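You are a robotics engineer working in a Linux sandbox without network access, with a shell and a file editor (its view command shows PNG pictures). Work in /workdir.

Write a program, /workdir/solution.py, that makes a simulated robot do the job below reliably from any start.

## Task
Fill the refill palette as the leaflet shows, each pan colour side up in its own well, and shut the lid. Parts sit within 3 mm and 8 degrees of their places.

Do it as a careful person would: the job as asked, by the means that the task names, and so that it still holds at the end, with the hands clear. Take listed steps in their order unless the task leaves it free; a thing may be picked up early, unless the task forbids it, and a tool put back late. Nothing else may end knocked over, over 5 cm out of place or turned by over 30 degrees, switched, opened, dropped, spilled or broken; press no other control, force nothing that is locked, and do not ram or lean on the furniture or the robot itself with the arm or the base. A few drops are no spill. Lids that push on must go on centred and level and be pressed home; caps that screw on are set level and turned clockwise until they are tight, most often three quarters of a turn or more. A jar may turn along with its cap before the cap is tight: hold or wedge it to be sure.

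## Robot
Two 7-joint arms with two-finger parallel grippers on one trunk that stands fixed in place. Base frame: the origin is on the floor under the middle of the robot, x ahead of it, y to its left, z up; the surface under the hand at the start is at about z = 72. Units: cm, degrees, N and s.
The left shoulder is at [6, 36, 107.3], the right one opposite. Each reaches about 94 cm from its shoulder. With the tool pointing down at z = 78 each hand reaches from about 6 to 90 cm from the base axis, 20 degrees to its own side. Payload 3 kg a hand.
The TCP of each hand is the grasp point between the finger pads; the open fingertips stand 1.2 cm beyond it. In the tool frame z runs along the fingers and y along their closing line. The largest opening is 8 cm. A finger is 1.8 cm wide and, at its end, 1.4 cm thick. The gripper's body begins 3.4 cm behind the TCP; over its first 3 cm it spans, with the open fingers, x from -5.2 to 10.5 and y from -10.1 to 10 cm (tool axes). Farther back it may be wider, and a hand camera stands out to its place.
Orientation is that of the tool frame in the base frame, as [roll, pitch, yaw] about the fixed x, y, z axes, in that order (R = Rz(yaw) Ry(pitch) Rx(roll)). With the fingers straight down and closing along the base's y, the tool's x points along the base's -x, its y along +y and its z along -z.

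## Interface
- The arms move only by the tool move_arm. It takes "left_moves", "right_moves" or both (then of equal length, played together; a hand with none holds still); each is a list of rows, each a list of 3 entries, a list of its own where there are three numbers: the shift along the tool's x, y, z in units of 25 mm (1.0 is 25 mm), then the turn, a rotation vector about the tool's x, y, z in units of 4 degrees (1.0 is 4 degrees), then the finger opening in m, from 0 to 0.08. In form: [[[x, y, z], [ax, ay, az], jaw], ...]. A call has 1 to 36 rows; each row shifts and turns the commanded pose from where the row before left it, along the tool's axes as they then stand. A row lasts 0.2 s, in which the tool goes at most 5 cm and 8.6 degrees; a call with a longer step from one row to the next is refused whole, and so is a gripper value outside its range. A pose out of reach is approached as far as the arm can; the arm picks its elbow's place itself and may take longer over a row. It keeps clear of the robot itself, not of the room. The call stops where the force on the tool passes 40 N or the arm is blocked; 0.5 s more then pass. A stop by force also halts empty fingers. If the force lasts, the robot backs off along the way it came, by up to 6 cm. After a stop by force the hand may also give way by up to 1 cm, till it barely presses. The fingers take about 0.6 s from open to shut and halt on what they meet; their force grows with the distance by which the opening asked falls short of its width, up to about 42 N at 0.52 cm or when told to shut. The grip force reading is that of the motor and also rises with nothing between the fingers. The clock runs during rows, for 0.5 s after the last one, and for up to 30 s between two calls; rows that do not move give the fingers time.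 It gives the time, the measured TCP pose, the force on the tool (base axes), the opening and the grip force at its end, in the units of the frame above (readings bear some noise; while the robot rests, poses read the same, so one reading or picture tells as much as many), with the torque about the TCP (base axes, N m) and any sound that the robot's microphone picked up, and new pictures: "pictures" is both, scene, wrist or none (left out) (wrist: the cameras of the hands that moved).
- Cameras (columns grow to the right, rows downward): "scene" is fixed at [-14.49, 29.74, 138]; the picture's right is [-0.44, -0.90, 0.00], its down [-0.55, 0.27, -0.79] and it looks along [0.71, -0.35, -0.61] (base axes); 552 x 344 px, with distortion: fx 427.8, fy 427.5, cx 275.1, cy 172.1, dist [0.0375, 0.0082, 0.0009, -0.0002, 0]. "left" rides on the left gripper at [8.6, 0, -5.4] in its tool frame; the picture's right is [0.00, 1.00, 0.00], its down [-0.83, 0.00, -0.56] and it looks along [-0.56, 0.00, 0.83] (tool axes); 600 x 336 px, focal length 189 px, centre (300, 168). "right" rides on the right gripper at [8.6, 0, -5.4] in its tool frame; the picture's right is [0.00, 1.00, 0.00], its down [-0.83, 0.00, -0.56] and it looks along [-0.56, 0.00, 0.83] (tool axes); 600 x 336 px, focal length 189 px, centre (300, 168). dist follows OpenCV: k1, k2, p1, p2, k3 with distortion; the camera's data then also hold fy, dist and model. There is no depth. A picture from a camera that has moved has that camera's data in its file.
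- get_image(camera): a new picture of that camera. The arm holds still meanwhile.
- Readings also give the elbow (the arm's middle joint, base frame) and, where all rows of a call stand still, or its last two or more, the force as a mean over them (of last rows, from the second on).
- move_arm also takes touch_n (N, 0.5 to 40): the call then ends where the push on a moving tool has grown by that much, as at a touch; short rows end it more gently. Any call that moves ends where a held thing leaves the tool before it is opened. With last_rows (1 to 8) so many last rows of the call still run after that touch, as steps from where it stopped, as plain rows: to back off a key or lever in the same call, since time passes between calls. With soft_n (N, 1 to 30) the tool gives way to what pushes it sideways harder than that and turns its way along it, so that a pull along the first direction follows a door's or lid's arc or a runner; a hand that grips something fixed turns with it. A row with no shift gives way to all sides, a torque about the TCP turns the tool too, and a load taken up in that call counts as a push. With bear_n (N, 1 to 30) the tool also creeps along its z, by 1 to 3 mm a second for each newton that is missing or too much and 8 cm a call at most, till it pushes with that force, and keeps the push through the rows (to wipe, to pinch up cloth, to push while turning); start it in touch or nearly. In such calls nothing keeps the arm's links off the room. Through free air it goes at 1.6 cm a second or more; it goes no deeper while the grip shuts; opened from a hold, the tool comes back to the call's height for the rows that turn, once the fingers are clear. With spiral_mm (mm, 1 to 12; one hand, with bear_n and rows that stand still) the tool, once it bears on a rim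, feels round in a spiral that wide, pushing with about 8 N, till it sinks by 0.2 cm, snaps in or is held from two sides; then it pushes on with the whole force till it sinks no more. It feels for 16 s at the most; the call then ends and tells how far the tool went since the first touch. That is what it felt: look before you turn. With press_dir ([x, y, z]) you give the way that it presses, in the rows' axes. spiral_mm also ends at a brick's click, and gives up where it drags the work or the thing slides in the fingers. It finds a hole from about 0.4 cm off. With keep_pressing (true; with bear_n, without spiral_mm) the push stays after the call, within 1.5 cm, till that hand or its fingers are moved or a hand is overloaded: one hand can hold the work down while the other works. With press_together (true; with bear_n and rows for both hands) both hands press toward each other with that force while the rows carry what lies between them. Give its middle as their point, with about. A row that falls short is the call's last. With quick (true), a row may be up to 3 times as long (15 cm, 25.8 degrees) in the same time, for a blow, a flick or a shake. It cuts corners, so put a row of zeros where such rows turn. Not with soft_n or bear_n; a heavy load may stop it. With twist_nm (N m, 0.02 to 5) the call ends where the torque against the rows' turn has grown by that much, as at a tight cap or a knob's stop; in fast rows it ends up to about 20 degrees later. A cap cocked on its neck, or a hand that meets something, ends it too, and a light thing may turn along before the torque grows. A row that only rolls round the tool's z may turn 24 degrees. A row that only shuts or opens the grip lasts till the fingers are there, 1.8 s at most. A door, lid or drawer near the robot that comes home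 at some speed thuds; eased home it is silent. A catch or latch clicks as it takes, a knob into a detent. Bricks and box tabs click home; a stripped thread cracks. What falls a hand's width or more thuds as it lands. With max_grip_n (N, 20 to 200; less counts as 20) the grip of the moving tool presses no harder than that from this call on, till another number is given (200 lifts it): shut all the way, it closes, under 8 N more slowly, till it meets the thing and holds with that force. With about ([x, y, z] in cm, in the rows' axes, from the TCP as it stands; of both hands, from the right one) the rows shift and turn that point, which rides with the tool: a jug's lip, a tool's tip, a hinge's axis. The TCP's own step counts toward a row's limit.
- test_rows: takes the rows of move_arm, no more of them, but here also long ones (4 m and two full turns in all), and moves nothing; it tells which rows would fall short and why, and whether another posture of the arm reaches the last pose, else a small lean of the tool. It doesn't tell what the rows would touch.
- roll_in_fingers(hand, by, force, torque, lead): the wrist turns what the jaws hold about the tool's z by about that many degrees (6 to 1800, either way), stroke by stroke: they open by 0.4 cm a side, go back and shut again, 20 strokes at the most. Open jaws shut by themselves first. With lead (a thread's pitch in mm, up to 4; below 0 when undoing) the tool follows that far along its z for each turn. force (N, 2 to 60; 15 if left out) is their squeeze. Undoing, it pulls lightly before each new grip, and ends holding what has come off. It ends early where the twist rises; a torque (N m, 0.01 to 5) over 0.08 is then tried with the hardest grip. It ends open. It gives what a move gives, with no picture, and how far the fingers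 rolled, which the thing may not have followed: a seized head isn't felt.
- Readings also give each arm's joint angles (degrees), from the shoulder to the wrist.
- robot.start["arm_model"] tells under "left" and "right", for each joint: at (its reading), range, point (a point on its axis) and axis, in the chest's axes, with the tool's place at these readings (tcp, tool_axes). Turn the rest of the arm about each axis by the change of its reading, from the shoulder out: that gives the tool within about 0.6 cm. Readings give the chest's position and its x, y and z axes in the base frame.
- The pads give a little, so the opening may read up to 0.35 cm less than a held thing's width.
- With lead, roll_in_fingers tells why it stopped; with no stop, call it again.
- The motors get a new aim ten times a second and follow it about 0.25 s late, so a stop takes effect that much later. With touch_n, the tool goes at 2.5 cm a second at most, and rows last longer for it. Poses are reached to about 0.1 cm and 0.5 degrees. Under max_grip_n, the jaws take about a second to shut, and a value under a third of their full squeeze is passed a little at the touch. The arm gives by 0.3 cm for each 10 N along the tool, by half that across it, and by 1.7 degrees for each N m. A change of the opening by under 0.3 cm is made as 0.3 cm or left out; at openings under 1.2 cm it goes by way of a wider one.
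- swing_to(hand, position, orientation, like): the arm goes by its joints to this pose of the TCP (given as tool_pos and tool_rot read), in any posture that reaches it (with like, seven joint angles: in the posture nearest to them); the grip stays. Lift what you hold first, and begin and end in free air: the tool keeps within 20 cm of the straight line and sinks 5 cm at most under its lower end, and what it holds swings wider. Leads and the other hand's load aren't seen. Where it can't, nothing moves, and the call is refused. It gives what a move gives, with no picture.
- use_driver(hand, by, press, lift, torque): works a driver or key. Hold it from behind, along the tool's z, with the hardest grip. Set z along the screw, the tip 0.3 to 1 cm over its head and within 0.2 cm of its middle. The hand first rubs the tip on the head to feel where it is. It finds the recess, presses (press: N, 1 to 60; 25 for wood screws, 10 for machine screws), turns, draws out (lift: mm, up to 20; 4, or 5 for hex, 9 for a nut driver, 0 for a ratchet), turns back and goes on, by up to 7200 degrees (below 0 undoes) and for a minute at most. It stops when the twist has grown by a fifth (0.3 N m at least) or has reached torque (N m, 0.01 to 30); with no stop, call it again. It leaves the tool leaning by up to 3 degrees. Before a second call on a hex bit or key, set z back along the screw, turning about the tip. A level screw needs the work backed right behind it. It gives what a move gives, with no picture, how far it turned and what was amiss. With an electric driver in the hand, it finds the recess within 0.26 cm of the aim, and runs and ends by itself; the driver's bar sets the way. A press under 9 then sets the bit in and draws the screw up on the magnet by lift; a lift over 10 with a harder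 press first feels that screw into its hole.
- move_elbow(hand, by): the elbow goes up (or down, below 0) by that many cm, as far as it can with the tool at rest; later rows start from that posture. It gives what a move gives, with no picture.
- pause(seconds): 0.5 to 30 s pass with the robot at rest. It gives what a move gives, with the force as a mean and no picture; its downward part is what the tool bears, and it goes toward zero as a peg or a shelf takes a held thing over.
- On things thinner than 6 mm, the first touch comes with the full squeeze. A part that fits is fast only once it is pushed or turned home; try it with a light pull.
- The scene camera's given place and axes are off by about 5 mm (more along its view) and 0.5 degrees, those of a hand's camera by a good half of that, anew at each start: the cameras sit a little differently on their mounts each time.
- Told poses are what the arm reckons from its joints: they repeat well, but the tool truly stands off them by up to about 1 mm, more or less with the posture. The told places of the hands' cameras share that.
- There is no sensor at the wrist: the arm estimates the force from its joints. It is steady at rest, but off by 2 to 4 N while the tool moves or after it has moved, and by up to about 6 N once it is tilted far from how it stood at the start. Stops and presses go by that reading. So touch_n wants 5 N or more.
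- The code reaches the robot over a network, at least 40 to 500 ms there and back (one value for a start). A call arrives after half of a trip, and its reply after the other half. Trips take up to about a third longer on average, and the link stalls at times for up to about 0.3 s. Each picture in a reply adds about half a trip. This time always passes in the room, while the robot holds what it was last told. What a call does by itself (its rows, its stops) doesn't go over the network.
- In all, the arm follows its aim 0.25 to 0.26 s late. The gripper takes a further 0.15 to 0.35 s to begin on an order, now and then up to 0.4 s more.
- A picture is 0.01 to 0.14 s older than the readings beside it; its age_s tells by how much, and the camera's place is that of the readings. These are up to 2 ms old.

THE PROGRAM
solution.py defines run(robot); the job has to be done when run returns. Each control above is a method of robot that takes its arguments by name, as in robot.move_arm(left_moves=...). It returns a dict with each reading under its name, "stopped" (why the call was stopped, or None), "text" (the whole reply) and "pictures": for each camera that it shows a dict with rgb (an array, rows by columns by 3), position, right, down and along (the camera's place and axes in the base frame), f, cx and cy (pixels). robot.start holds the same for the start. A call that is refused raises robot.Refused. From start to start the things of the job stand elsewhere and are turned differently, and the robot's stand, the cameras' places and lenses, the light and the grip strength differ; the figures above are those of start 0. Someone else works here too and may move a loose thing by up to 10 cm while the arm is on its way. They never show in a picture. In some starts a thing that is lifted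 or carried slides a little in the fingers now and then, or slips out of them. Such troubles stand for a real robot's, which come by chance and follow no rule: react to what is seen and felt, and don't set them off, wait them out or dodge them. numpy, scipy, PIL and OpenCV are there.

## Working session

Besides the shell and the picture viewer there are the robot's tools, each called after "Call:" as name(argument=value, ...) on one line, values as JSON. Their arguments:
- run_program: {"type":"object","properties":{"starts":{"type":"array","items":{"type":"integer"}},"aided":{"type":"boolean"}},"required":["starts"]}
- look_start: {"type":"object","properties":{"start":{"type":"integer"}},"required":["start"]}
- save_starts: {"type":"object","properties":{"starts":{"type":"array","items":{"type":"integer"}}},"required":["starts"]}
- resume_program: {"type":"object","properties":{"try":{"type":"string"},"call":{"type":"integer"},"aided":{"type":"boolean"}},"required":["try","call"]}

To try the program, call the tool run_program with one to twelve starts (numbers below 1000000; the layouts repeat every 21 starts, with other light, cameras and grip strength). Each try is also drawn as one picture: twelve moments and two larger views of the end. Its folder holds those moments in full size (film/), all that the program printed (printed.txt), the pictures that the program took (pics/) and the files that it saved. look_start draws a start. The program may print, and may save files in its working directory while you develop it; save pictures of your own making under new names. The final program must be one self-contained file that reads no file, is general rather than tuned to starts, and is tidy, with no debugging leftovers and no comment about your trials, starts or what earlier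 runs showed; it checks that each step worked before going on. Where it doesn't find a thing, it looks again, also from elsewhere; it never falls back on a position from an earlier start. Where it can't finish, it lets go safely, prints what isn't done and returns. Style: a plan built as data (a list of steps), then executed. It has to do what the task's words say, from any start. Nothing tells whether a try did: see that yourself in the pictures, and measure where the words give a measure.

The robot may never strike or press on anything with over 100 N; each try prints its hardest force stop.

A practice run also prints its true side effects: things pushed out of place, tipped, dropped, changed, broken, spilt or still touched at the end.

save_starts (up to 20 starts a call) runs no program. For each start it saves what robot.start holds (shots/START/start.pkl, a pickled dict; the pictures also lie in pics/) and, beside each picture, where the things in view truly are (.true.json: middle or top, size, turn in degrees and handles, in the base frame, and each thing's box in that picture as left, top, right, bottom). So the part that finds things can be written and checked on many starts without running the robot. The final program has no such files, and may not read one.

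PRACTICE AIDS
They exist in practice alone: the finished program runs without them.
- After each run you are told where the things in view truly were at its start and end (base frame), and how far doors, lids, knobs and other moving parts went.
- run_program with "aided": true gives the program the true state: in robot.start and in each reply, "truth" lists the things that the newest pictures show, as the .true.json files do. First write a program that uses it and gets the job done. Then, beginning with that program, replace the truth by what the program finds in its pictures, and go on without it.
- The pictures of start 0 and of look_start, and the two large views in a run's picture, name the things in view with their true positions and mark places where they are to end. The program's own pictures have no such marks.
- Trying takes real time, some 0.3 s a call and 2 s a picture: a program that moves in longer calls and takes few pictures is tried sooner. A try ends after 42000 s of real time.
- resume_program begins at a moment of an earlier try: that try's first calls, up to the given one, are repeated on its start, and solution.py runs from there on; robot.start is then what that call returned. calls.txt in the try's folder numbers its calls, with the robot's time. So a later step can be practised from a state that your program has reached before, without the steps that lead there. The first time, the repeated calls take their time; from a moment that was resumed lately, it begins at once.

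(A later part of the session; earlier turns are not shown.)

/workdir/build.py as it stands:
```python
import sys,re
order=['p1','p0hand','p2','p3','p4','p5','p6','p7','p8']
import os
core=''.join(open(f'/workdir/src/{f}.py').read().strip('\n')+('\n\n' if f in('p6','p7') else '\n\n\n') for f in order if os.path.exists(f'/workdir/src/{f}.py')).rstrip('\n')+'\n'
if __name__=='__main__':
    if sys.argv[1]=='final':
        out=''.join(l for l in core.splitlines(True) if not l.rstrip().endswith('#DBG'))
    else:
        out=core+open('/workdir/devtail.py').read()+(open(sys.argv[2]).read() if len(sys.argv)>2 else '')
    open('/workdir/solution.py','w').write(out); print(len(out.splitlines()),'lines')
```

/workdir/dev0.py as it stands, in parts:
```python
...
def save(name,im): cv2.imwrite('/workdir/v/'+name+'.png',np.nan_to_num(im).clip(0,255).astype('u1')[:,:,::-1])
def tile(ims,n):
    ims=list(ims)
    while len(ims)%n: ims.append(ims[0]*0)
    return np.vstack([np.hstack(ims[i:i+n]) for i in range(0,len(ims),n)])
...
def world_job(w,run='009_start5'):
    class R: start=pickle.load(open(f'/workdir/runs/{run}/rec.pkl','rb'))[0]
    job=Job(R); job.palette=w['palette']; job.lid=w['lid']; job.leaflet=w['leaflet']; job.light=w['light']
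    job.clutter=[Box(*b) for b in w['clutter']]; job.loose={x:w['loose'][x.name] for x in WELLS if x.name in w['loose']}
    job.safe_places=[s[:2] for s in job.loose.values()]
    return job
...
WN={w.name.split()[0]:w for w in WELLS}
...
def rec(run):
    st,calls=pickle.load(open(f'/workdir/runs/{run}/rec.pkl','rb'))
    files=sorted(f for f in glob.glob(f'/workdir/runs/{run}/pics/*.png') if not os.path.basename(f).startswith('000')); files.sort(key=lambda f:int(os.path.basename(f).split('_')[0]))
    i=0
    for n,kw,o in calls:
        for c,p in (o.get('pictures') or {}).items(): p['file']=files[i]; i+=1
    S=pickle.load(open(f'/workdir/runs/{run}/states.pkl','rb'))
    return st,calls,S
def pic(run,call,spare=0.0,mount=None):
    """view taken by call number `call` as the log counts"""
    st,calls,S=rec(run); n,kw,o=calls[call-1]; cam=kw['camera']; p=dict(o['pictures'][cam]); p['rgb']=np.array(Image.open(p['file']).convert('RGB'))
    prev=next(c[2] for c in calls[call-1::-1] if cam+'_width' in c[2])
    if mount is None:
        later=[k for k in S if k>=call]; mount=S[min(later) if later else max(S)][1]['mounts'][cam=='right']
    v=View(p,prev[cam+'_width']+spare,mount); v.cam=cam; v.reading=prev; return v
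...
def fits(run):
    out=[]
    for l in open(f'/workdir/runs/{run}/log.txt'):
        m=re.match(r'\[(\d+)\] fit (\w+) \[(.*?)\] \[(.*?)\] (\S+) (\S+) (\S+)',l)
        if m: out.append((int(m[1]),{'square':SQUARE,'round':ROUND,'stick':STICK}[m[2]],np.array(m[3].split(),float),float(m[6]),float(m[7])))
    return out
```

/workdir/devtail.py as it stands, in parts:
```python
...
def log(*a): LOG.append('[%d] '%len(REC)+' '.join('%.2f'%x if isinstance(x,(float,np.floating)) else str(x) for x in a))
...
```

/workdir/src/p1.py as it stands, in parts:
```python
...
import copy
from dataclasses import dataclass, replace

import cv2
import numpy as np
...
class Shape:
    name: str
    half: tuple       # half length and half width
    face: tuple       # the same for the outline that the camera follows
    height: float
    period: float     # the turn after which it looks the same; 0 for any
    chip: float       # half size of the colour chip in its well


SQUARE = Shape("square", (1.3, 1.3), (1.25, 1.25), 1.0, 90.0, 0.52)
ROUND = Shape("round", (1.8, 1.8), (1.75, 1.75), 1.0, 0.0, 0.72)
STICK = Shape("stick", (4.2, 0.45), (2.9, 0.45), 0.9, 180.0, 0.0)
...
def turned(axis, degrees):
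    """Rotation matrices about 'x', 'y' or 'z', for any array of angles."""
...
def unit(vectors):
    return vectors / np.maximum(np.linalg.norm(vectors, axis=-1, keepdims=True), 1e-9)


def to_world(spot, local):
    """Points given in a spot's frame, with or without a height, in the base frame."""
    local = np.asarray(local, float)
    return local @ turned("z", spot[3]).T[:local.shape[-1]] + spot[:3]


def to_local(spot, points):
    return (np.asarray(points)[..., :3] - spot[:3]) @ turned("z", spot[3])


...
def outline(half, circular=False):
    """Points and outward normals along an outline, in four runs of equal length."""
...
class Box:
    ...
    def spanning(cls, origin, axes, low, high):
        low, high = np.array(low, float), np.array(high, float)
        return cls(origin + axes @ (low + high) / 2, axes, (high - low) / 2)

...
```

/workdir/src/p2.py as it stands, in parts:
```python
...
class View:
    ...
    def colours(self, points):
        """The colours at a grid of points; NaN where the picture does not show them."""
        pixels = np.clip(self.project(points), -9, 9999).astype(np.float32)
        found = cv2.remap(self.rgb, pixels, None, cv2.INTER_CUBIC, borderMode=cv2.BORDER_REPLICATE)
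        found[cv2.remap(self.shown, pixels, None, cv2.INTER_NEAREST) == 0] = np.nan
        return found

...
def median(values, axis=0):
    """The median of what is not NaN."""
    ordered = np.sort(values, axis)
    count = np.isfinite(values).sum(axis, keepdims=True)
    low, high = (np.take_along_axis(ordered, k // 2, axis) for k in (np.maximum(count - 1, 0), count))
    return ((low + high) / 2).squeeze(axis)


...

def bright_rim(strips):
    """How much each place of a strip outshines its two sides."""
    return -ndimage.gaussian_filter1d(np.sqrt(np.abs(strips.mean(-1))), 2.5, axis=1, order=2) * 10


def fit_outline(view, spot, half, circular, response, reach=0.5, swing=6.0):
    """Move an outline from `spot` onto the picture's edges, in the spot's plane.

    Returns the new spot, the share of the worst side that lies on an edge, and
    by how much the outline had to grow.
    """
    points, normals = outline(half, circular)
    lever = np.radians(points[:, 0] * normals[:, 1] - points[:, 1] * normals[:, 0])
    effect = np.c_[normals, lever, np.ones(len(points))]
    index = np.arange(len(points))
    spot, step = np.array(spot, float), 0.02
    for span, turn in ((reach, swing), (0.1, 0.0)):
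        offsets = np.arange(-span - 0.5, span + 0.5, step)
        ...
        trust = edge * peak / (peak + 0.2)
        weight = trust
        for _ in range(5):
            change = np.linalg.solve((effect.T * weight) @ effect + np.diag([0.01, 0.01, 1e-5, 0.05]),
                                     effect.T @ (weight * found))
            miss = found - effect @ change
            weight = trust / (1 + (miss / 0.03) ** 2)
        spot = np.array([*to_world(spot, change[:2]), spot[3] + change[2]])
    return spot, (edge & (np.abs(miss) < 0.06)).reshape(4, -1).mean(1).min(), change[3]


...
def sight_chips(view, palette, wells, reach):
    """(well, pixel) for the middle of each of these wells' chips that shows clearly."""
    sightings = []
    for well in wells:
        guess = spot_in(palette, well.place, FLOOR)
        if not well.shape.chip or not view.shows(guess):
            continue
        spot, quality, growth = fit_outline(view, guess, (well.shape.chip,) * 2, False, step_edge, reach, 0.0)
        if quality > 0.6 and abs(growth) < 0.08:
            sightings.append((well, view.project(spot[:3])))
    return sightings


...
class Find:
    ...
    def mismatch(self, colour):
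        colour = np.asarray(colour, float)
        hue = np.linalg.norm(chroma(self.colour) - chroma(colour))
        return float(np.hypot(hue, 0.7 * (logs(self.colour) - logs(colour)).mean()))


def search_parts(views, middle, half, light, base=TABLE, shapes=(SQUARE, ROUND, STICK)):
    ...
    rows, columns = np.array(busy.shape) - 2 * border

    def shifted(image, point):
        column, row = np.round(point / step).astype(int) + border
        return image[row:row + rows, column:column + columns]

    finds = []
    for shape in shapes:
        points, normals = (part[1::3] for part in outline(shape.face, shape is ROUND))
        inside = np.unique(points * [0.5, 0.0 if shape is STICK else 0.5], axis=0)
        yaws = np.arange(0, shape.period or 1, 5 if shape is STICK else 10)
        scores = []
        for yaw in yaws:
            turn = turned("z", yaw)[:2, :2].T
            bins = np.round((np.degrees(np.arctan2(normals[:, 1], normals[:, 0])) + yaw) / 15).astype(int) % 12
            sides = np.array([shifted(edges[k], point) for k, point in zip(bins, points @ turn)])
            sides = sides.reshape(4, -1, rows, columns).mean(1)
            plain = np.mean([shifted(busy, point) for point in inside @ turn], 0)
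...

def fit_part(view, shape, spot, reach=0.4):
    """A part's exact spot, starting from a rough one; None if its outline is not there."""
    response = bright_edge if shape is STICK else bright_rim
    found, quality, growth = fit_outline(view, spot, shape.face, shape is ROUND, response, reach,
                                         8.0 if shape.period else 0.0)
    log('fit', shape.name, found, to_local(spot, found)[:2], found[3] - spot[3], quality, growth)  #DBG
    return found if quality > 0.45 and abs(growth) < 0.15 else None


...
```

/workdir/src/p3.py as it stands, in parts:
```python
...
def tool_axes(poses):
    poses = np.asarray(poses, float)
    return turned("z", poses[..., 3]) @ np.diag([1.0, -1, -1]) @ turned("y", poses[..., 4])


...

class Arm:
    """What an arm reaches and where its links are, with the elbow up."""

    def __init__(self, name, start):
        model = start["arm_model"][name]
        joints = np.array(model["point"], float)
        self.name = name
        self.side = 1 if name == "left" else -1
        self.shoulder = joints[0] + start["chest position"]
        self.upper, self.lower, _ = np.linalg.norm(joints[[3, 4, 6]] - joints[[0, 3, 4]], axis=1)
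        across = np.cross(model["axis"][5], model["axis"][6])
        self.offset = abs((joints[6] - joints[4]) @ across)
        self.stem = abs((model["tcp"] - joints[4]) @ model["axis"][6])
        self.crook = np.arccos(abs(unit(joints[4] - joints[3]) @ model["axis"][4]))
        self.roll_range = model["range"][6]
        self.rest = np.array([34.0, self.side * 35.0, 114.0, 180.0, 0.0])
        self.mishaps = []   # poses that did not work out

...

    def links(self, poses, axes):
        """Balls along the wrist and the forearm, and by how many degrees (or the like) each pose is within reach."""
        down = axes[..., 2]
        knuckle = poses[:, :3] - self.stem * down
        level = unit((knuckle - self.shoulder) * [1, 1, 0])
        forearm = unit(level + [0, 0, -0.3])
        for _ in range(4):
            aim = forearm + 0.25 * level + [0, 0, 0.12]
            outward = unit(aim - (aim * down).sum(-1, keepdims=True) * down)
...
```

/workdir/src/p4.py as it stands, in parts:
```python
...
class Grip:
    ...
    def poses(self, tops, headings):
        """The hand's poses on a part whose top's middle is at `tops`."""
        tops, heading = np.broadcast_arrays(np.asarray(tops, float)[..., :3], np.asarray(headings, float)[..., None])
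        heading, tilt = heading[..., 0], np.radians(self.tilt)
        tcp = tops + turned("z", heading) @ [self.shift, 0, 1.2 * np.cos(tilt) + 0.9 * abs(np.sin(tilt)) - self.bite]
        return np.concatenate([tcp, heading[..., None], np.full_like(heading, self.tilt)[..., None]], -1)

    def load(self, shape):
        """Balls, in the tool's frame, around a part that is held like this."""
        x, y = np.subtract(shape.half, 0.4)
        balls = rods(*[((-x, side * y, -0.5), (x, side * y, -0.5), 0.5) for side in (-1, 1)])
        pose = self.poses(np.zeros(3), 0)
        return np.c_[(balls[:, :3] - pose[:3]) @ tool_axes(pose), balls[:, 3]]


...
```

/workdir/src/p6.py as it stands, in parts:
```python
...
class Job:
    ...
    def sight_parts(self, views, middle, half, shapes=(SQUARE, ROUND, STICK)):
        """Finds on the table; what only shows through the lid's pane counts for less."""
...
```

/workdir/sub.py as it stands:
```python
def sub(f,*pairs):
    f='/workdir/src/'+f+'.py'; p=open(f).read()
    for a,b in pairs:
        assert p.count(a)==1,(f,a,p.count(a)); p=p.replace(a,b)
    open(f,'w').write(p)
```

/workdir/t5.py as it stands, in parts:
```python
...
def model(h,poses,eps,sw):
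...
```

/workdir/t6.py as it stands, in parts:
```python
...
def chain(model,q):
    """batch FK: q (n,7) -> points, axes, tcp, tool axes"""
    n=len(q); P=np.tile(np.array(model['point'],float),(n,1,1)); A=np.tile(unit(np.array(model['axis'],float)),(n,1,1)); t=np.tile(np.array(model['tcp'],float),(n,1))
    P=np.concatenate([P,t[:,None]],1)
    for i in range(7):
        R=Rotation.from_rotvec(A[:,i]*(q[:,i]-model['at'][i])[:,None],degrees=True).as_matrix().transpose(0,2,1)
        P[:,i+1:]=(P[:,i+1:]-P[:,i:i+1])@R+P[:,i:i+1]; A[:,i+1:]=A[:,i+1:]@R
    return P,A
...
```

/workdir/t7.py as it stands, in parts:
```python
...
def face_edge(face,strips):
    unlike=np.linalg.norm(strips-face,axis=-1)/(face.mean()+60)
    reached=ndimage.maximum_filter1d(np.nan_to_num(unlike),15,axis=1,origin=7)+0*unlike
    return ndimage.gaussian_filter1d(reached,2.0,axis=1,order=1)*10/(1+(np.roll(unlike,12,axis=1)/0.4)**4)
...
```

View /workdir/v/a.png

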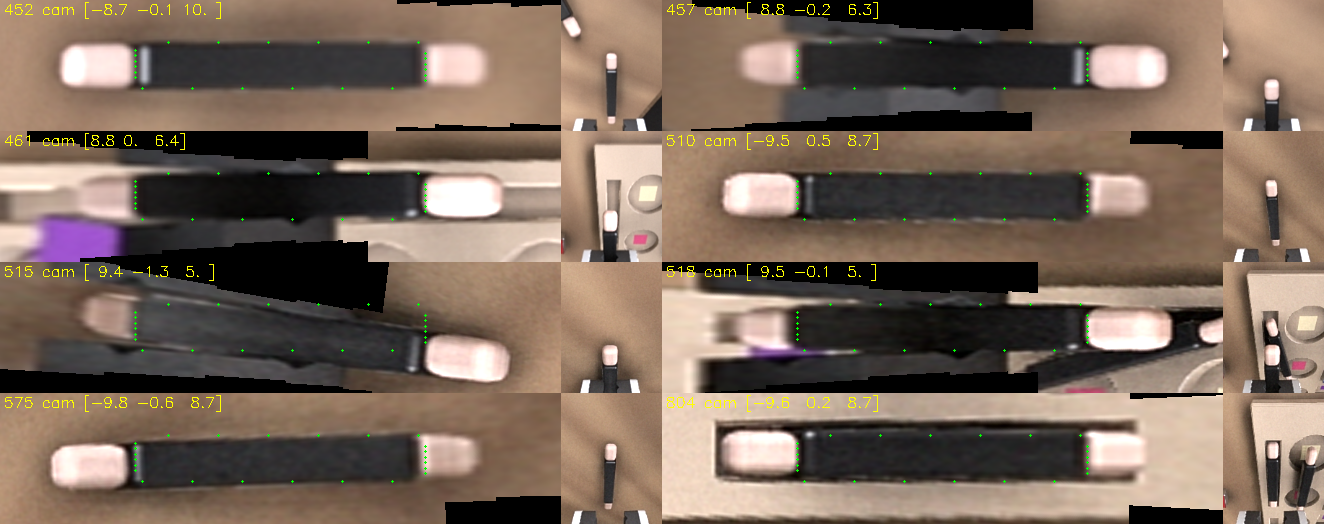

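```bash
cd /workdir && ./lg 010_start18 0 2000 'left the|slipped' | head; ./lg 010_start18 283 296;  ./lg 010_start18 1050 1066; ./lg 010_start18 1228 1237; python - <<'E'
from dev0 import *
st,calls,S=rec('010_start18')
for c in (294,295): print(calls[c-1][2]['text'][:900])
E
```

```text
[294] play left 11 [58.53 -7.6 77.99 80.4 0.1] err [-0.34 1.52 -0.14 1.29 0.1] 1.92 [0.5, 0.9, -2.2] stopped in row 10 (left hand): the held thing left the tool t 496.40 sw -5.20 twist -4.68
[294] TROUBLE set the purple pan into its well the part slipped out
[295] TROUBLE set the purple pan into its well the part slipped out
[462] play right 4 [68.2 -3.35 75.83 349.2 0.1] err [-0.03 0.03 0.7 0.15 -0.] 0.00 [1.2, -0.9, -1.3] stopped in row 4 (right hand): the held thing left the tool t 929.50 sw 11.03 twist 9.08 
[462] TROUBLE set the first applicator into its well the part slipped out
[1223] play left 10 [58.24 3.22 77.69 76.1 0.4] err [-12.21 10.28 -0.44 -3.17 0.4] 1.10 [1.1, -0.8, -3.7] stopped in row 3 (left hand): the held thing left the tool t 2173.40 sw 1.04 twist 1
[1223] TROUBLE set the highlighter into its well the part slipped out
[1224] TROUBLE set the highlighter into its well the part slipped out
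[1235] play left 9 [59.5 2.25 77.65 76.4 -0.2] err [-10.95 9.31 -0.48 -2.87 -0.2] 1.66 [-1.2, 0.6, -5.0] stopped in row 3 (left hand): the held thing left the tool t 2189.80 sw 1.75 twist 1.
[1235] TROUBLE set the highlighter into its well the part slipped out
[283] fit square [62.89 -10. 73.65 169.79] [-0.01 0.1] 0.67 0.42 -0.01
[283] sits blue pan False
[283] STEP set the purple pan into its well
[283] SEAT purple pan left G0,0 [52.9 14.6 73.78 100. 0.] [58.87 -9.12 74.43 79.11 0.] 9.15
[283] way [[61.2, -11.5, 83.5, 255.1, 11.2], [34.0, -35.0, 114.0, 180.0, 0.0]]
[284] play right 21 [33.8 -34.89 113.94 179.6 0.1] err [-0.2 0.11 -0.06 -0.4 0.1] 8.00 [-0.1, 0.8, -0.1] t 479.10 sw -3.26 twist -1.98 
[284] way [[52.9, 14.6, 77.5, 100.0, 0.0]]
[285] play left 16 [52.91 14.6 77.43 99.9 0.3] err [0.01 0. -0.05 -0.1 0.3] 3.80 [0.7, -1.0, -2.5] t 483.10 sw -5.41 twist -10.62 
[286] sight purple pan (([53.05, 14.75, 73. , 0.]), 0.49, 0.12, ([101.58, 53.05, 125.69]))
[286] fit square [52.97 14.58 73. 7.67] [-0.08 -0.17] 7.67 1.00 -0.04
[287] play left 4 [52.98 14.58 74.87 98. 0.] err [0.01 -0. 0.09 0.33 0.] 3.80 [-1.1, 0.5, -1.8] t 485.30 sw -4.94 twist -11.01 
[288] play left 1 [52.96 14.57 74.76 97.5 0.] err [-0.01 -0.01 -0.02 -0.17 0.] 3.80 [-1.4, 0.9, -1.6] t 486.30 sw -4.61 twist -10.93 
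[289] play left 4 [52.96 14.52 73.75 97.5 -0.2] err [-0.01 -0.06 -0.03 -0.17 -0.2] 3.80 [-0.1, 0.4, -3.9] t 487.90 sw -4.54 twist -11.46 
[290] jaws 0.00 2.51 20.40 None [52.96 14.53 73.77 97.5 -0.2]
[291] jaws 0.00 2.51 19.40 None [52.96 14.53 73.77 97.5 -0.2]
[291] held [0.05 0.01 0.77 -89.83] [-0.01 -0.05 -0.01 -0.17 -0.2]
[292] fit square [52.97 14.61 73. 98.09] [0.03 -0.01] 0.59 0.83 -0.03
[292] held now [0.08 0.01 0.77 0.59] [0.03 0.01 -0. 0.59]
[293] play left 4 [52.95 14.7 77.56 97.6 0.] err [-0.02 0.12 0.08 -0.07 0.] 2.51 [0.5, -1.2, -4.0] t 493.80 sw -4.72 twist -9.61 
[293] way [[58.9, -9.1, 78.1, 79.1, 0.0]]
[294] play left 11 [58.53 -7.6 77.99 80.4 0.1] err [-0.34 1.52 -0.14 1.29 0.1] 1.92 [0.5, 0.9, -2.2] stopped in row 10 (left hand): the held thing left the tool t 496.40 sw -5.20 twist -4.68
[294] TROUBLE set the purple pan into its well the part slipped out
[294] way [[52.9, 14.6, 77.5, 100.0, 0.0]]
[295] play left 10 [52.85 14.64 77.5 100.1 0.2] err [-0.05 0.04 0.02 0.1 0.2] 0.00 [0.0, -0.8, -2.3] t 499.20 sw -5.36 twist -10.57 
[295] TROUBLE set the purple pan into its well the part slipped out
[295] way [[52.9, 14.6, 85.7, 105.0, 0.0]]
[296] play left 4 [52.83 14.69 85.67 105.1 -0.3] err [-0.02 0.05 0.01 0.1 -0.3] 7.96 [-1.0, -1.5, -2.7] t 501.30 sw -4.17 twist -6.18 
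[1050] jaws 4.70 4.67 0.10 None [52.56 8.09 73.68 74.6 0.3]
[1051] play left 4 [52.55 8.14 77.28 74.6 0.3] err [-0.01 0.05 -0.1 0. -0.] 4.67 [-0.6, -0.7, -3.4] t 1955.10 sw -2.44 twist -4.29 
[1051] SEAT highlighter left G0,0 [52.55 8.07 73.78 74.6 0.] [70.44 -7.06 74.43 79.27 0.] 5.28
[1051] way [[52.6, 8.1, 77.5, 74.6, 0.0]]
[1052] play left 2 [52.51 8.01 77.53 74.6 -0.2] err [-0.04 -0.06 0.05 0. -0.2] 4.67 [-0.2, 0.6, -2.7] t 1956.50 sw -2.29 twist -4.21 
[1053] sight highlighter (([52.7 , 8.07, 73. , 0.]), 0.64, 0.08, ([202.12, 192.65, 157.16]))
[1053] fit round [52.67 8.19 73. -0.] [-0.03 0.12] -0.00 0.83 -0.04
[1054] play left 3 [52.71 8.21 74.8 74.6 0.3] err [0.04 0.02 0.02 0. 0.3] 4.67 [0.9, -0.8, -1.7] t 1958.50 sw -2.39 twist -4.47 
[1055] play left 4 [52.63 8.16 73.81 74.6 -0.2] err [-0.04 -0.03 0.03 -0. -0.2] 4.67 [-0.9, 0.2, -2.0] t 1960.10 sw -2.73 twist -5.67 
[1056] jaws 0.00 3.43 17.70 None [52.63 8.16 73.83 74.6 -0.2]
[1057] jaws 0.00 3.43 18.10 None [52.63 8.16 73.83 74.6 -0.2]
[1057] held [0.04 0.03 0.83 -74.6] [-0.04 -0.03 0.05 -0. -0.2]
[1058] fit round [52.67 8.23 73. 74.6] [0.04 -0.02] 0.00 0.75 -0.04
[1058] held now [0.08 0.02 0.83 0.] [0.04 0.02 -0. 0.]
[1059] play left 4 [52.68 8.2 77.45 74.6 -0.2] err [0.01 0.01 -0.03 -0. -0.2] 3.43 [0.1, -0.7, -5.6] t 1966.00 sw -2.65 twist -4.84 
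[1059] way [[70.4, -7.1, 78.1, 79.3, 0.0]]
[1060] play left 10 [70.46 -6.95 78.02 79.3 0.4] err [0.02 0.11 -0.11 0.03 0.4] 3.43 [0.1, -0.1, -3.3] t 1968.80 sw -4.36 twist -2.01 
[1061] fit round [70.46 -6.97 77.19 79.3] [-0.11 0.02] 0.00 1.00 -0.03
[1061] held now [-0.03 0. 0.83 0.] [-0.11 -0.02 -0. 0.]
[1061] palette [61.31 -8.38 72.64 169.27] [-0.03 0.01 -0.01 0.] 4 7 False 0.18
[1062] play left 3 [70.53 -7.07 75.71 79.2 0.5] err [0.12 -0.04 0.44 -0.1 0.1] 3.43 [0.3, 2.1, 4.5] t 1970.70 sw -4.42 twist -1.76 
[1063] play left 1 [70.44 -7.1 75.58 79.2 0.4] err [0.03 -0.07 0.31 -0.1 0.] 3.45 [-0.7, -0.2, 7.8] t 1971.70 sw -4.21 twist -1.79 
[1064] play left 1 [70.39 -7.06 75.46 79.7 0.1] err [-0.02 -0.03 0.19 0.4 -0.3] 3.47 [-1.1, 1.6, 12.3] t 1972.80 sw -4.36 twist -1.86 
[1065] play left 1 [70.39 -7.09 75.45 79.1 0.5] err [-0.02 -0.06 0.18 -0.2 0.1] 3.47 [-4.1, 2.0, 15.2] t 1973.70 sw -3.95 twist -1.73 
[1066] play left 1 [70.41 -7.08 75.45 79.6 0.2] err [-0. -0.05 0.18 0.3 -0.2] 3.47 [-5.3, 2.3, 16.8] t 1974.70 sw -4.20 twist -1.89 
[1228] sight highlighter (([54.94, 6.04, 73. , 0.]), 0.62, 0.04, ([215.7 , 204.92, 167.51]))
[1228] fit round [54.92 6.1 73. 0.] [-0.02 0.06] 0.00 0.67 -0.03
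[1229] play left 3 [54.95 6.14 74.72 75.2 -0.1] err [0.03 0.04 -0.06 0.2 -0.1] 4.69 [-0.5, -0.7, -3.0] t 2181.00 sw 1.26 twist 2.10 
[1230] play left 4 [54.9 6.14 73.81 74.9 0.2] err [-0.02 0.04 0.03 -0.1 0.2] 4.69 [-0.1, -0.2, -3.8] t 2182.60 sw 1.08 twist 2.15 
[1231] jaws 0.00 3.43 18.50 None [54.89 6.11 73.8 74.8 0.2]
[1232] jaws 0.00 3.43 18.50 None [54.89 6.11 73.8 74.8 0.2]
[1232] held [0. 0.03 0.8 -74.8] [-0.03 0.01 0.02 -0.2 0.2]
[1233] fit round [54.94 6.17 73. 74.8] [0.07 -0.03] 0.00 0.92 -0.04
[1233] held now [0.07 0.03 0.8 0.] [0.07 0.03 0. 0.]
[1234] play left 4 [54.99 6.12 77.47 74.9 0.2] err [0.07 0.02 -0.01 -0.1 0.2] 3.43 [-0.3, 0.2, -4.4] t 2188.40 sw 1.19 twist 2.20 
[1234] way [[70.4, -7.1, 78.1, 79.3, 0.0]]
[1235] play left 9 [59.5 2.25 77.65 76.4 -0.2] err [-10.95 9.31 -0.48 -2.87 -0.2] 1.66 [-1.2, 0.6, -5.0] stopped in row 3 (left hand): the held thing left the tool t 2189.80 sw 1.75 twist 1.
[1235] TROUBLE set the highlighter into its well the part slipped out
[1235] STEP set the rose blush into its well
[1235] SEAT rose blush left G0,0 [34.9 -0.25 73.78 75. 0.] [64.75 -5.98 74.43 79.27 0.] 6.08
[1235] way [[34.9, -0.2, 77.5, 75.0, 0.0]]
[1236] play left 10 [34.89 -0.24 77.51 75.2 0.2] err [-0.01 0.01 0.03 0.2 0.2] 4.71 [0.3, -0.8, -2.8] t 2192.70 sw 1.76 twist 4.96 
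[1237] sight rose blush (([34.6, -0.4, 73. , 0.]), 0.55, 0.03, ([216.53, 90.05, 126.01]))
[1237] fit round [34.57 -0.22 73. -0.] [-0.03 0.18] -0.00 0.67 -0.04
time_s: 496.4
left_tool_pos: [58.53, -7.6, 77.99]
left_tool_rot: [-179.6, -0.1, 80.4]
left_wrist_force: [0.5, 0.9, -2.2]
left_wrist_torque: [0.02, 0.07, 0.2]
left_width: 1.92
left_grasp_force: 0.0
left_joint angles: [46.0, 47.1, -7.1, 93.3, 8.2, 40.6, -64.7]
left_elbow: [26.69, 16.1, 122.8]
right_tool_pos: [33.8, -34.86, 113.95]
right_tool_rot: [-179.8, -0.2, 179.7]
right_wrist_force: [0.8, -1.2, -1.5]
right_wrist_torque: [-0.04, 0.19, -0.25]
right_width: 8.0
right_grasp_force: 0.1
right_joint angles: [-0.7, -52.8, 2.4, 152.4, 1.7, 80.5, 0.8]
right_elbow: [-14.2, -35.39, 133.01]
left joints allow a turn about the tool's z of: [170.0, -210.0]
chest position: [-0.02, 0.01, 107.32]
chest axes: [[1.0, 0.0001, 0.0001], [-0.0001, 1.0, 0.0], [-0.0001, 0.0, 1.0]]
hardest press of base, trunk or arm so far: 68 N
stops so far: 7
stopped in row 10 (left hand): the held thing left the tool; the comm
time_s: 499.2
left_tool_pos: [52.85, 14.64, 77.5]
left_tool_rot: [179.9, -0.2, 100.1]
left_wrist_force: [0.0, -0.8, -2.3]
left_wrist_torque: [0.16, -0.03, 0.03]
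left_width: 0.0
left_grasp_force: 26.6
left_joint angles: [37.5, 28.2, -11.0, 132.3, 14.3, 20.6, -65.6]
left_elbow: [24.4, 23.8, 131.29]
right_tool_pos: [33.82, -34.85, 113.95]
right_tool_rot: [-179.8, -0.2, 179.7]
right_wrist_force: [2.4, -1.0, -1.3]
right_wrist_torque: [-0.01, 0.16, -0.14]
right_width: 8.0
right_grasp_force: 0.1
right_joint angles: [-0.7, -52.7, 2.4, 152.4, 1.7, 80.5, 0.8]
right_elbow: [-14.2, -35.39, 133.01]
left joints allow a turn about the tool's z of: [200.0, -220.0]
chest position: [-0.01, 0.0, 107.32]
chest axes: [[1.0, 0.0001, 0.0], [-0.0001, 1.0, 0.0], [0.0, 0.0, 1.0]]
hardest press of base, trunk or arm so far: 68 N
stops so far: 7
```

```bash
cd /workdir && python - <<'E'
from dev0 import *
st,calls,S=rec('010_start18')
k=max(k for k in S if k<=194); job=world_job(S[k][1],'010_start18'); print(job.loose[WN['brown']], job.light)
for c in (194,196):
  v=pic('010_start18',c)
  for f in job.sight_parts([v],job.loose[WN['brown']],(4,4),(SQUARE,)): print(c,f.spot,round(f.score,2),f.colour,round(f.mismatch(WN['brown'].colour),2))
print([ (c,calls[c-1][0]) for c in range(190,200)])
save('a',tile([pic('010_start18',c).rgb for c in (33,194,196,63)],2))
E
./lg 010_start18 20 30 found | cut -c1-900; W=1500 ./lg 010_start18 20 30 found
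```

```text
[62.65  9.05 73.   10.  ] [0.99 1.   1.01]
194 [65.05  9.2  73.    0.  ] 0.22 [169.83 157.87 154.37] 0.64
194 [60.55  7.85 73.   20.  ] 0.13 [157.29 145.89 143.67] 0.6
194 [59.95 10.25 73.   50.  ] 0.13 [175.42 156.78 146.62] 0.6
194 [63.55 13.1  73.   70.  ] 0.13 [174.76 151.84 140.66] 0.57
194 [60.1  11.75 73.   60.  ] 0.13 [157.82 138.99 128.6 ] 0.52
194 [62.2  11.75 73.   10.  ] 0.13 [106.12  91.17  84.82] 0.32
194 [64.75 12.2  73.   10.  ] 0.13 [150.57 133.19 125.17] 0.51
194 [65.05  9.2  73.    0.  ] 0.07 [169.83 157.87 154.37] 0.64
194 [60.55  7.85 73.   20.  ] -0.02 [157.29 145.89 143.67] 0.6
194 [59.95 10.25 73.   50.  ] -0.02 [175.42 156.78 146.62] 0.6
194 [63.55 13.1  73.   70.  ] -0.02 [174.76 151.84 140.66] 0.57
194 [60.1  11.75 73.   60.  ] -0.02 [157.82 138.99 128.6 ] 0.52
194 [62.2  11.75 73.   10.  ] -0.02 [106.12  91.17  84.82] 0.32
194 [64.75 12.2  73.   10.  ] -0.02 [150.57 133.19 125.17] 0.51
196 [62.65  9.05 73.   10.  ] 0.6 [89.95 58.92 49.1 ] 0.05
196 [62.2  6.2 73.  50. ] 0.14 [159.16 140.34 128.76] 0.52
196 [59.65 11.9  73.   60.  ] 0.13 [150.47 126.4  108.81] 0.42
196 [65.05 11.6  73.   20.  ] 0.12 [144.43 121.33 105.2 ] 0.4
196 [60.1  7.7 73.  10. ] 0.12 [139.67 120.45 109.43] 0.43
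196 [62.05 11.3  73.   10.  ] 0.12 [106.07  86.09  76.64] 0.24
196 [65.05  8.45 73.   10.  ] 0.1 [163.51 142.75 128.8 ] 0.52
196 [62.65  9.05 73.   10.  ] 0.45 [89.95 58.92 49.1 ] 0.05
196 [62.2  6.2 73.  50. ] -0.01 [159.16 140.34 128.76] 0.52
196 [59.65 11.9  73.   60.  ] -0.02 [150.47 126.4  108.81] 0.42
196 [65.05 11.6  73.   20.  ] -0.03 [144.43 121.33 105.2 ] 0.4
196 [60.1  7.7 73.  10. ] -0.03 [139.67 120.45 109.43] 0.43
196 [62.05 11.3  73.   10.  ] -0.03 [106.07  86.09  76.64] 0.24
196 [65.05  8.45 73.   10.  ] -0.05 [163.51 142.75 128.8 ] 0.52
[(190, 'move_arm'), (191, 'move_arm'), (192, 'get_image'), (193, 'move_arm'), (194, 'get_image'), (195, 'move_arm'), (196, 'get_image'), (197, 'move_arm'), (198, 'get_image'), (199, 'move_arm')]
[20] found [53.25 -8.75 72.65 177.] 112.35 [48.5 -25.75 72. -167.81] 77 {'whi': ([80.0, 7.4, 73.0, 60.0], 0.67, 0.06), 'yel': ([83.2, 15.4, 73.0, 50.0], 0.49, 0.08), 'ora': ([70.6, 10.8, 73.
[29] found [53.34 -8.49 72.65 176.74] 111.93 [49.09 -24.99 72. -169.96] 76 {'whi': ([79.9, 7.2, 73.0, 60.0], 0.7, 0.08), 'yel': ([82.9, 15.0, 73.0, 50.0], 0.5, 0.09), 'ora': ([70.6, 10.8, 73
[20] found [53.25 -8.75 72.65 177.] 112.35 [48.5 -25.75 72. -167.81] 77 {'whi': ([80.0, 7.4, 73.0, 60.0], 0.67, 0.06), 'yel': ([83.2, 15.4, 73.0, 50.0], 0.49, 0.08), 'ora': ([70.6, 10.8, 73.0, 0.0], 0.31, 0.07), 'red': ([83.4, -1.0, 73.0, 30.0], 0.34, 0.1), 'pin': ([58.6, 19.1, 73.0, 10.0], 0.56, 0.16), 'bro': ([34.6, -15.1, 73.0, 0.0], 0.46, 0.04), 'gre': ([85.6, 9.5, 73.0, 80.0], 0.52, 0.09), 'tea': ([72.2, 5.0, 73.0, 0.0], 0.27, 0.2), 'blu': ([75.6, -17.2, 73.0, 0.0], 0.35, 0.11), 'pur': ([52.8, 14.8, 73.0, 10.0], 0.4, 0.14), 'bla': ([67.3, 16.5, 73.0, 60.0], 0.46, 0.1), 'fir': ([24.7, 16.7, 72.9, 115.0], 0.57, 0.02), 'sec': ([32.8, 9.8, 72.9, 135.0], 0.51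, 0.1), 'hig': ([52.3, 8.0, 73.0, 0.0], 0.64, 0.06), 'ros': ([34.3, -0.4, 73.0, 0.0], 0.52, 0.06), 'pea': ([24.8, 0.4, 73.0, 0.0], 0.5, 0.09)}
[29] found [53.34 -8.49 72.65 176.74] 111.93 [49.09 -24.99 72. -169.96] 76 {'whi': ([79.9, 7.2, 73.0, 60.0], 0.7, 0.08), 'yel': ([82.9, 15.0, 73.0, 50.0], 0.5, 0.09), 'ora': ([70.6, 10.8, 73.0, 0.0], 0.34, 0.13), 'red': ([83.2, -1.2, 73.0, 20.0], 0.44, 0.15), 'pin': ([58.9, 19.0, 73.0, 10.0], 0.6, 0.17), 'bro': ([34.9, -14.6, 73.0, 0.0], 0.44, 0.05), 'gre': ([85.3, 9.5, 73.0, 80.0], 0.55, 0.09), 'tea': ([72.7, 5.2, 73.0, 0.0], 0.42, 0.22), 'blu': ([75.4, -17.3, 73.0, 0.0], 0.46, 0.18), 'pur': ([52.9, 14.6, 73.0, 10.0], 0.46, 0.17), 'bla': ([67.3, 16.4, 73.0, 70.0], 0.49, 0.11), 'fir': ([33.0, 10.1, 72.9, 140.0], 0.59, 0.03), 'sec': ([24.8, 17.0, 72.9, 115.0], 0.59, 0.04), 'hig': ([52.6, 8.2, 73.0, 0.0], 0.66, 0.08), 'ros': ([34.8, -0.2, 73.0, 0.0], 0.54, 0.09), 'pea': ([25.2, 0.4, 73.0, 0.0], 0.5, 0.1)}
```

View /workdir/v/a.png

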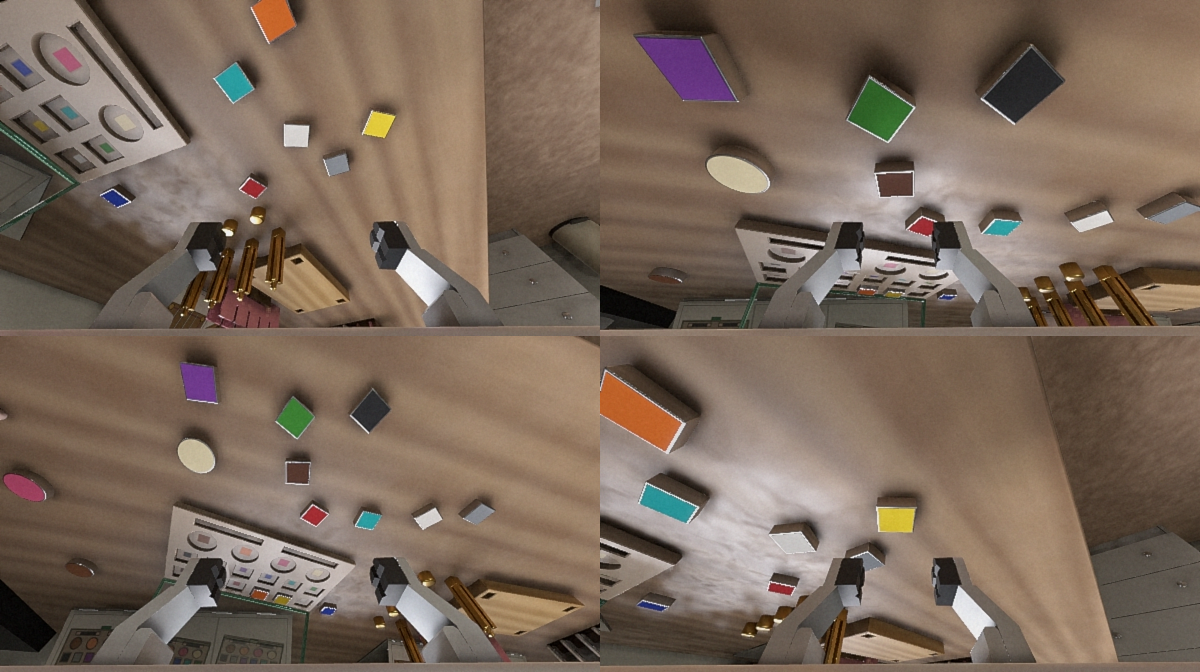

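```bash
cd /workdir && cp -r src src_c3 && python - <<'E'
from sub import sub
# ---------------- vision
sub('p2',
('''def bright_rim(strips):
    """How much each place of a strip outshines its two sides."""
    return -ndimage.gaussian_filter1d(np.sqrt(np.abs(strips.mean(-1))), 2.5, axis=1, order=2) * 10
''','''def face_edge(strips, face):
    """How fast each strip departs from the colour `face`, where it first does so."""
    unlike = np.linalg.norm(strips - face, axis=-1) / (face.mean() + 60)
    reached = ndimage.maximum_filter1d(np.nan_to_num(unlike), 15, axis=1, origin=7) + 0 * unlike
    inside = 1 / (1 + (np.roll(unlike, 12, axis=1) / 0.4) ** 4)
    return ndimage.gaussian_filter1d(reached, 2.0, axis=1, order=1) * 10 * inside


def face_colour(view, shape, spot):
    return median(view.colours(to_world(spot, [0.4 * outline(shape.face)[0]]))[0])
'''),
('''    Returns the new spot, the share of the worst side that lies on an edge, and
    by how much the outline had to grow.''','''    Returns the new spot, the share of each side that lies on an edge, and by
    how much the outline had to grow.'''),
('(edge & (np.abs(miss) < 0.06)).reshape(4, -1).mean(1).min(), change[3]','(edge & (np.abs(miss) < 0.07)).reshape(4, -1).mean(1), change[3]'),
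('''        spot, quality, growth = fit_outline(view, guess, (well.shape.chip,) * 2, False, step_edge, reach, 0.0)
        if quality > 0.6 and''','''        spot, shares, growth = fit_outline(view, guess, (well.shape.chip,) * 2, False, step_edge, reach, 0.0)
        if shares.min() > 0.6 and'''),
('''def fit_part(view, shape, spot, reach=0.4):
    """A part's exact spot, starting from a rough one; None if its outline is not there."""
    response = bright_edge if shape is STICK else bright_rim
    found, quality, growth = fit_outline(view, spot, shape.face, shape is ROUND, response, reach,
                                         8.0 if shape.period else 0.0)
    log('fit', shape.name, found, to_local(spot, found)[:2], found[3] - spot[3], quality, growth)  #DBG
    return found if quality > 0.45 and abs(growth) < 0.15 else None
''','''def fit_part(view, shape, spot, reach=0.4, swing=8.0):
    """A level part's exact spot, starting from a rough one; None if its outline is not there."""
    response = bright_edge if shape is STICK else partial(face_edge, face=face_colour(view, shape, spot))
    found, shares, growth = fit_outline(view, spot, shape.face, shape is ROUND, response, reach,
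                                        swing if shape.period else 0.0)
    log('fit', shape.name, found, to_local(spot, found)[:2], found[3] - spot[3], shares, growth)  #DBG
    return found if shares.mean() > 0.6 and (shares[:2] + shares[2:]).min() > 0.9 and abs(growth) < 0.12 else None


def fit_askew(views, shape, spot):
    """The spot of a part that may lie at any height and aslant, its slant in degrees, and how well it fits."""
    dice = np.random.default_rng(0)
    points, normals = (part[1::2] for part in outline(shape.face, shape is ROUND))
    gaps = np.array([-0.3, -0.1, 0.1, 0.3])
    rings = (points + gaps[:, None, None] * normals).reshape(-1, 2)
    signs = -np.repeat(np.sign(gaps), len(points))
    faces = [face_colour(view, shape, spot) for view in views]
    pose, spread = np.r_[spot, 0, 0], np.array([0.3, 0.3, 0.4, 6.0, 10.0, 10.0])
    for _ in range(16):
        trials = pose + spread * dice.normal(size=(400, 6))
        axes = turned("z", trials[:, 3]) @ turned("y", trials[:, 4]) @ turned("x", trials[:, 5])
        places = trials[:, None, :3] + rings @ axes.transpose(0, 2, 1)[:, :2]
        unlike = np.array([np.linalg.norm(view.colours(places) - face, axis=-1) / (0.15 * face.mean() + 10)
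                           for view, face in zip(views, faces)])
        scores = (np.nan_to_num(1 / (1 + unlike ** 2) - 0.5) * signs).mean((0, 2)) * 2
        best = np.argsort(-scores)[:40]
        pose, spread = trials[best].mean(0), 1.15 * trials[best].std(0)
    return pose[:4], np.hypot(pose[4], 0 if shape is STICK else pose[5]), scores[best].mean()
'''))
sub('p1',('from dataclasses import dataclass, replace\n','from dataclasses import dataclass, replace\nfrom functools import partial\n'),
('(1.3, 1.3), (1.25, 1.25)','(1.3, 1.3), (1.18, 1.18)'),('(1.8, 1.8), (1.75, 1.75)','(1.8, 1.8), (1.68, 1.68)'),
('face: tuple       # the same for the outline that the camera follows','face: tuple       # the same for its plain face'))
sub('p2',('points, normals = (part[1::3] for part in outline(shape.face, shape is ROUND))\n        inside','points, normals = (part[1::3] for part in outline(np.add(shape.face, 0.07 * (shape is not STICK)), shape is ROUND))\n        inside'))
# ---------------- arm
sub('p3',
('''        self.side = 1 if name == "left" else -1
        self.shoulder = joints[0] + start["chest position"]
''','''        self.side = 1 if name == "left" else -1
        self.shoulder = joints[0] + start["chest position"]
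        self.model = (np.array(model["at"], float), np.vstack([joints, model["tcp"]]) + start["chest position"],
                      unit(np.array(model["axis"], float)))
'''),
('''    def links(self, poses, axes):''','''    def chain(self, postures):
        """For rows of joint angles: the elbow, its swivel out of the arm's upright plane, and the Jacobian."""
        angles, points, axes = self.model
        points, axes = np.tile(points, (len(postures), 1, 1)), np.tile(axes, (len(postures), 1, 1))
        for k, angle in enumerate((postures - angles).T):
            turn = Rotation.from_rotvec(-axes[:, k] * angle[:, None], degrees=True).as_matrix()
            points[:, k + 1:] = (points[:, k + 1:] - points[:, k, None]) @ turn + points[:, k, None]
            axes[:, k + 1:] = axes[:, k + 1:] @ turn
        line, elbow = unit(points[:, 4] - self.shoulder), points[:, 3] - self.shoulder
        up = unit([0, 0, 1] - line * line[:, 2:])
        swivel = np.degrees(np.arctan2(self.side * (np.cross(up, line) * elbow).sum(1), (up * elbow).sum(1)))
        jacobian = np.concatenate([np.cross(axes, points[:, 7:] - points[:, :7]) / 100, axes], 2).transpose(0, 2, 1)
        return points[:, 3], swivel, jacobian

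    def swivelled(self, posture, swivels):
        """The postures that leave the tool where it is, with the elbow at these swivels."""
        postures = np.tile(posture, (len(swivels), 1))
        for _ in range(25):
            _, swivel, jacobian = self.chain(postures)
            idle = np.linalg.svd(jacobian)[2][:, -1]
            rate = self.chain(postures + idle)[1] - swivel
            postures += idle * np.clip((swivels - swivel) / rate, -4, 4)[:, None]
        return postures

    def elbow_strain(self, postures, poses):
        """For each posture and each row, how far the elbow will be from where it belongs; over 1 is too far."""
        axes = tool_axes(poses)
        turns = Rotation.from_matrix(axes[1:] @ axes[:-1].transpose(0, 2, 1)).as_rotvec()
        strains = []
        for twist in np.c_[np.diff(poses[:, :3], axis=0) / 100, turns]:
            for _ in range(2):
                elbow, swivel, jacobian = self.chain(postures)
                postures = postures + np.degrees(np.linalg.pinv(jacobian) @ twist) / 2
            strains.append(np.maximum(np.abs(swivel) / SWIVEL, 1 - (elbow[:, 1] - ELBOW_LIMIT) / 4))
        return np.transpose(strains)

    def links(self, poses, axes):'''),
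('''class Arm:
''','''SWIVEL = 13.0         # how far the elbow may swing out of the arm's upright plane
ELBOW_LIMIT = -36.5   # a wall runs close along the robot's right side
WALL = Box.spanning(np.zeros(3), np.eye(3), (-60, -90, 0), (140, -48, 200))


class Arm:
'''))
E
python - <<'E'
import pickle
for k in range(20):
    s=pickle.load(open(f'/workdir/shots/{k}/start.pkl','rb')); print(k,s['right_elbow'],s['right_tool_pos'],s['right_tool_rot'],s['left_tool_pos'], s['chest position'])
print(s['arm_model']['right'])
E
```

```text
0 [18.41, -34.59, 137.51] [61.85, -28.98, 98.91] [-180.0, 0.0, 180.0] [48.77, 16.91, 99.54] [0.01, -0.01, 107.32]
1 [3.77, -35.23, 139.88] [47.75, -22.32, 106.06] [180.0, 0.0, -179.9] [53.67, 19.81, 100.89] [0.0, -0.01, 107.29]
2 [12.78, -34.11, 139.19] [55.66, -22.48, 101.79] [-180.0, 0.0, -180.0] [54.44, 23.67, 95.85] [-0.01, -0.0, 107.31]
3 [4.58, -35.1, 139.91] [48.54, -24.58, 104.33] [179.7, 0.0, 179.8] [54.01, 26.9, 105.26] [0.01, 0.01, 107.3]
4 [15.3, -35.4, 138.59] [59.35, -32.53, 100.76] [180.0, 0.0, 179.9] [65.29, 20.77, 101.23] [-0.0, 0.01, 107.31]
5 [9.21, -35.09, 139.79] [52.48, -29.13, 100.99] [-180.0, 0.0, -180.0] [61.35, 17.12, 103.18] [-0.01, 0.02, 107.31]
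6 [7.0, -34.98, 139.9] [47.41, -27.23, 97.03] [180.0, 0.0, -179.9] [60.23, 26.42, 96.89] [-0.0, 0.01, 107.3]
7 [19.0, -28.81, 136.41] [58.95, -4.17, 106.41] [179.9, 0.0, 179.9] [38.12, 35.52, 101.0] [0.0, -0.01, 107.3]
8 [9.2, -34.59, 139.82] [51.58, -22.17, 101.93] [-180.0, -0.1, -179.9] [52.25, 20.31, 105.12] [0.0, -0.01, 107.29]
9 [5.9, -35.0, 139.89] [50.22, -25.94, 104.54] [-180.0, 0.0, -180.0] [62.9, 20.82, 98.86] [0.0, -0.0, 107.3]
10 [4.51, -35.41, 139.89] [49.6, -30.74, 104.77] [-180.0, 0.0, -180.0] [51.9, 13.95, 103.92] [-0.01, 0.01, 107.29]
11 [15.6, -35.01, 138.49] [59.08, -30.44, 99.93] [180.0, 0.0, -180.0] [56.3, 12.7, 99.91] [-0.0, 0.01, 107.3]
12 [14.31, -32.19, 138.59] [52.09, -14.38, 96.58] [-180.0, 0.0, -179.9] [50.33, 21.09, 102.64] [-0.0, 0.0, 107.3]
13 [6.21, -35.4, 140.0] [51.69, -32.6, 105.32] [-180.0, 0.0, -179.9] [59.42, 13.66, 103.36] [0.0, 0.01, 107.3]
14 [11.29, -31.99, 139.29] [48.17, -5.64, 104.27] [180.0, 0.0, -179.9] [47.88, 37.32, 98.06] [-0.0, -0.01, 107.29]
15 [12.4, -34.7, 139.29] [54.78, -27.48, 99.21] [180.0, 0.0, 180.0] [68.59, 13.2, 102.5] [-0.0, 0.01, 107.29]
16 [20.0, -32.17, 136.59] [64.36, -18.13, 104.94] [179.9, 0.0, 179.9] [61.12, 25.75, 96.94] [-0.0, 0.0, 107.31]
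17 [11.91, -34.01, 139.42] [52.1, -21.39, 97.86] [180.0, 0.0, 180.0] [50.02, 24.92, 104.68] [0.0, -0.01, 107.31]
18 [12.72, -33.59, 139.2] [52.36, -20.12, 97.37] [-180.0, 0.0, -180.0] [47.93, 23.79, 96.67] [0.01, -0.01, 107.3]
19 [18.49, -34.11, 137.4] [61.53, -25.88, 98.82] [180.0, 0.0, -180.0] [57.29, 27.84, 105.98] [-0.01, 0.0, 107.31]
{'at': [5.57, 8.23, 4.88, 121.02, -0.92, 50.75, 10.97], 'range': [[-164.0, 164.0], [-99.0, 99.0], [-164.0, 164.0], [6.0, 174.0], [-164.0, 164.0], [-33.0, 179.0], [-209.0, 119.0]], 'point': [[6.0, -36.0, 0.0], [6.0, -36.0, 0.0], [10.5, -35.56, 31.27], [18.53, -34.07, 30.1], [52.88, -27.55, 12.22], [52.88, -27.55, 12.22], [61.53, -25.87, 1.52]], 'axis': [[0.0, 0.0, 1.0], [-0.097, 0.9953, 0.0], [0.1424, 0.0139, 0.9897], [-0.1805, 0.9835, 0.0122], [0.7607, 0.1474, -0.6322], [-0.1905, 0.9817, -0.0002], [0.0007, -0.0001, -1.0]], 'slides': [False, False, False, False, False, False, False], 'tcp': [61.54, -25.87, -8.48], 'tool_axes': [[-1.0, -0.0002, -0.0007], [-0.0002, 1.0, -0.0001], [0.0007, -0.0001, -1.0]]}
```

```bash
cd /workdir && python - <<'E'
from dev0 import *
for f in sorted(glob.glob('runs/0*/rec.pkl')):
    st,calls=pickle.load(open(f,'rb')); t=[l for c in calls for l in c[2].get('text','').splitlines() if 'hardest' in l]
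    if t and ' 0 N' not in t[-1]: print(f,t[-1])
ims=[]
for k in (7,14,16):
    s=pickle.load(open(f'/workdir/shots/{k}/start.pkl','rb'))
    ims+=[cv2.resize(np.array(s['pictures'][c]['rgb']),(600,336)) for c in ('scene','right')]
save('a',tile(ims,2))
E
```

```text
runs/009_start5/rec.pkl stops so far: 1, the hardest at 44 N
runs/010_start18/rec.pkl stops so far: 9, the hardest at 65 N
```

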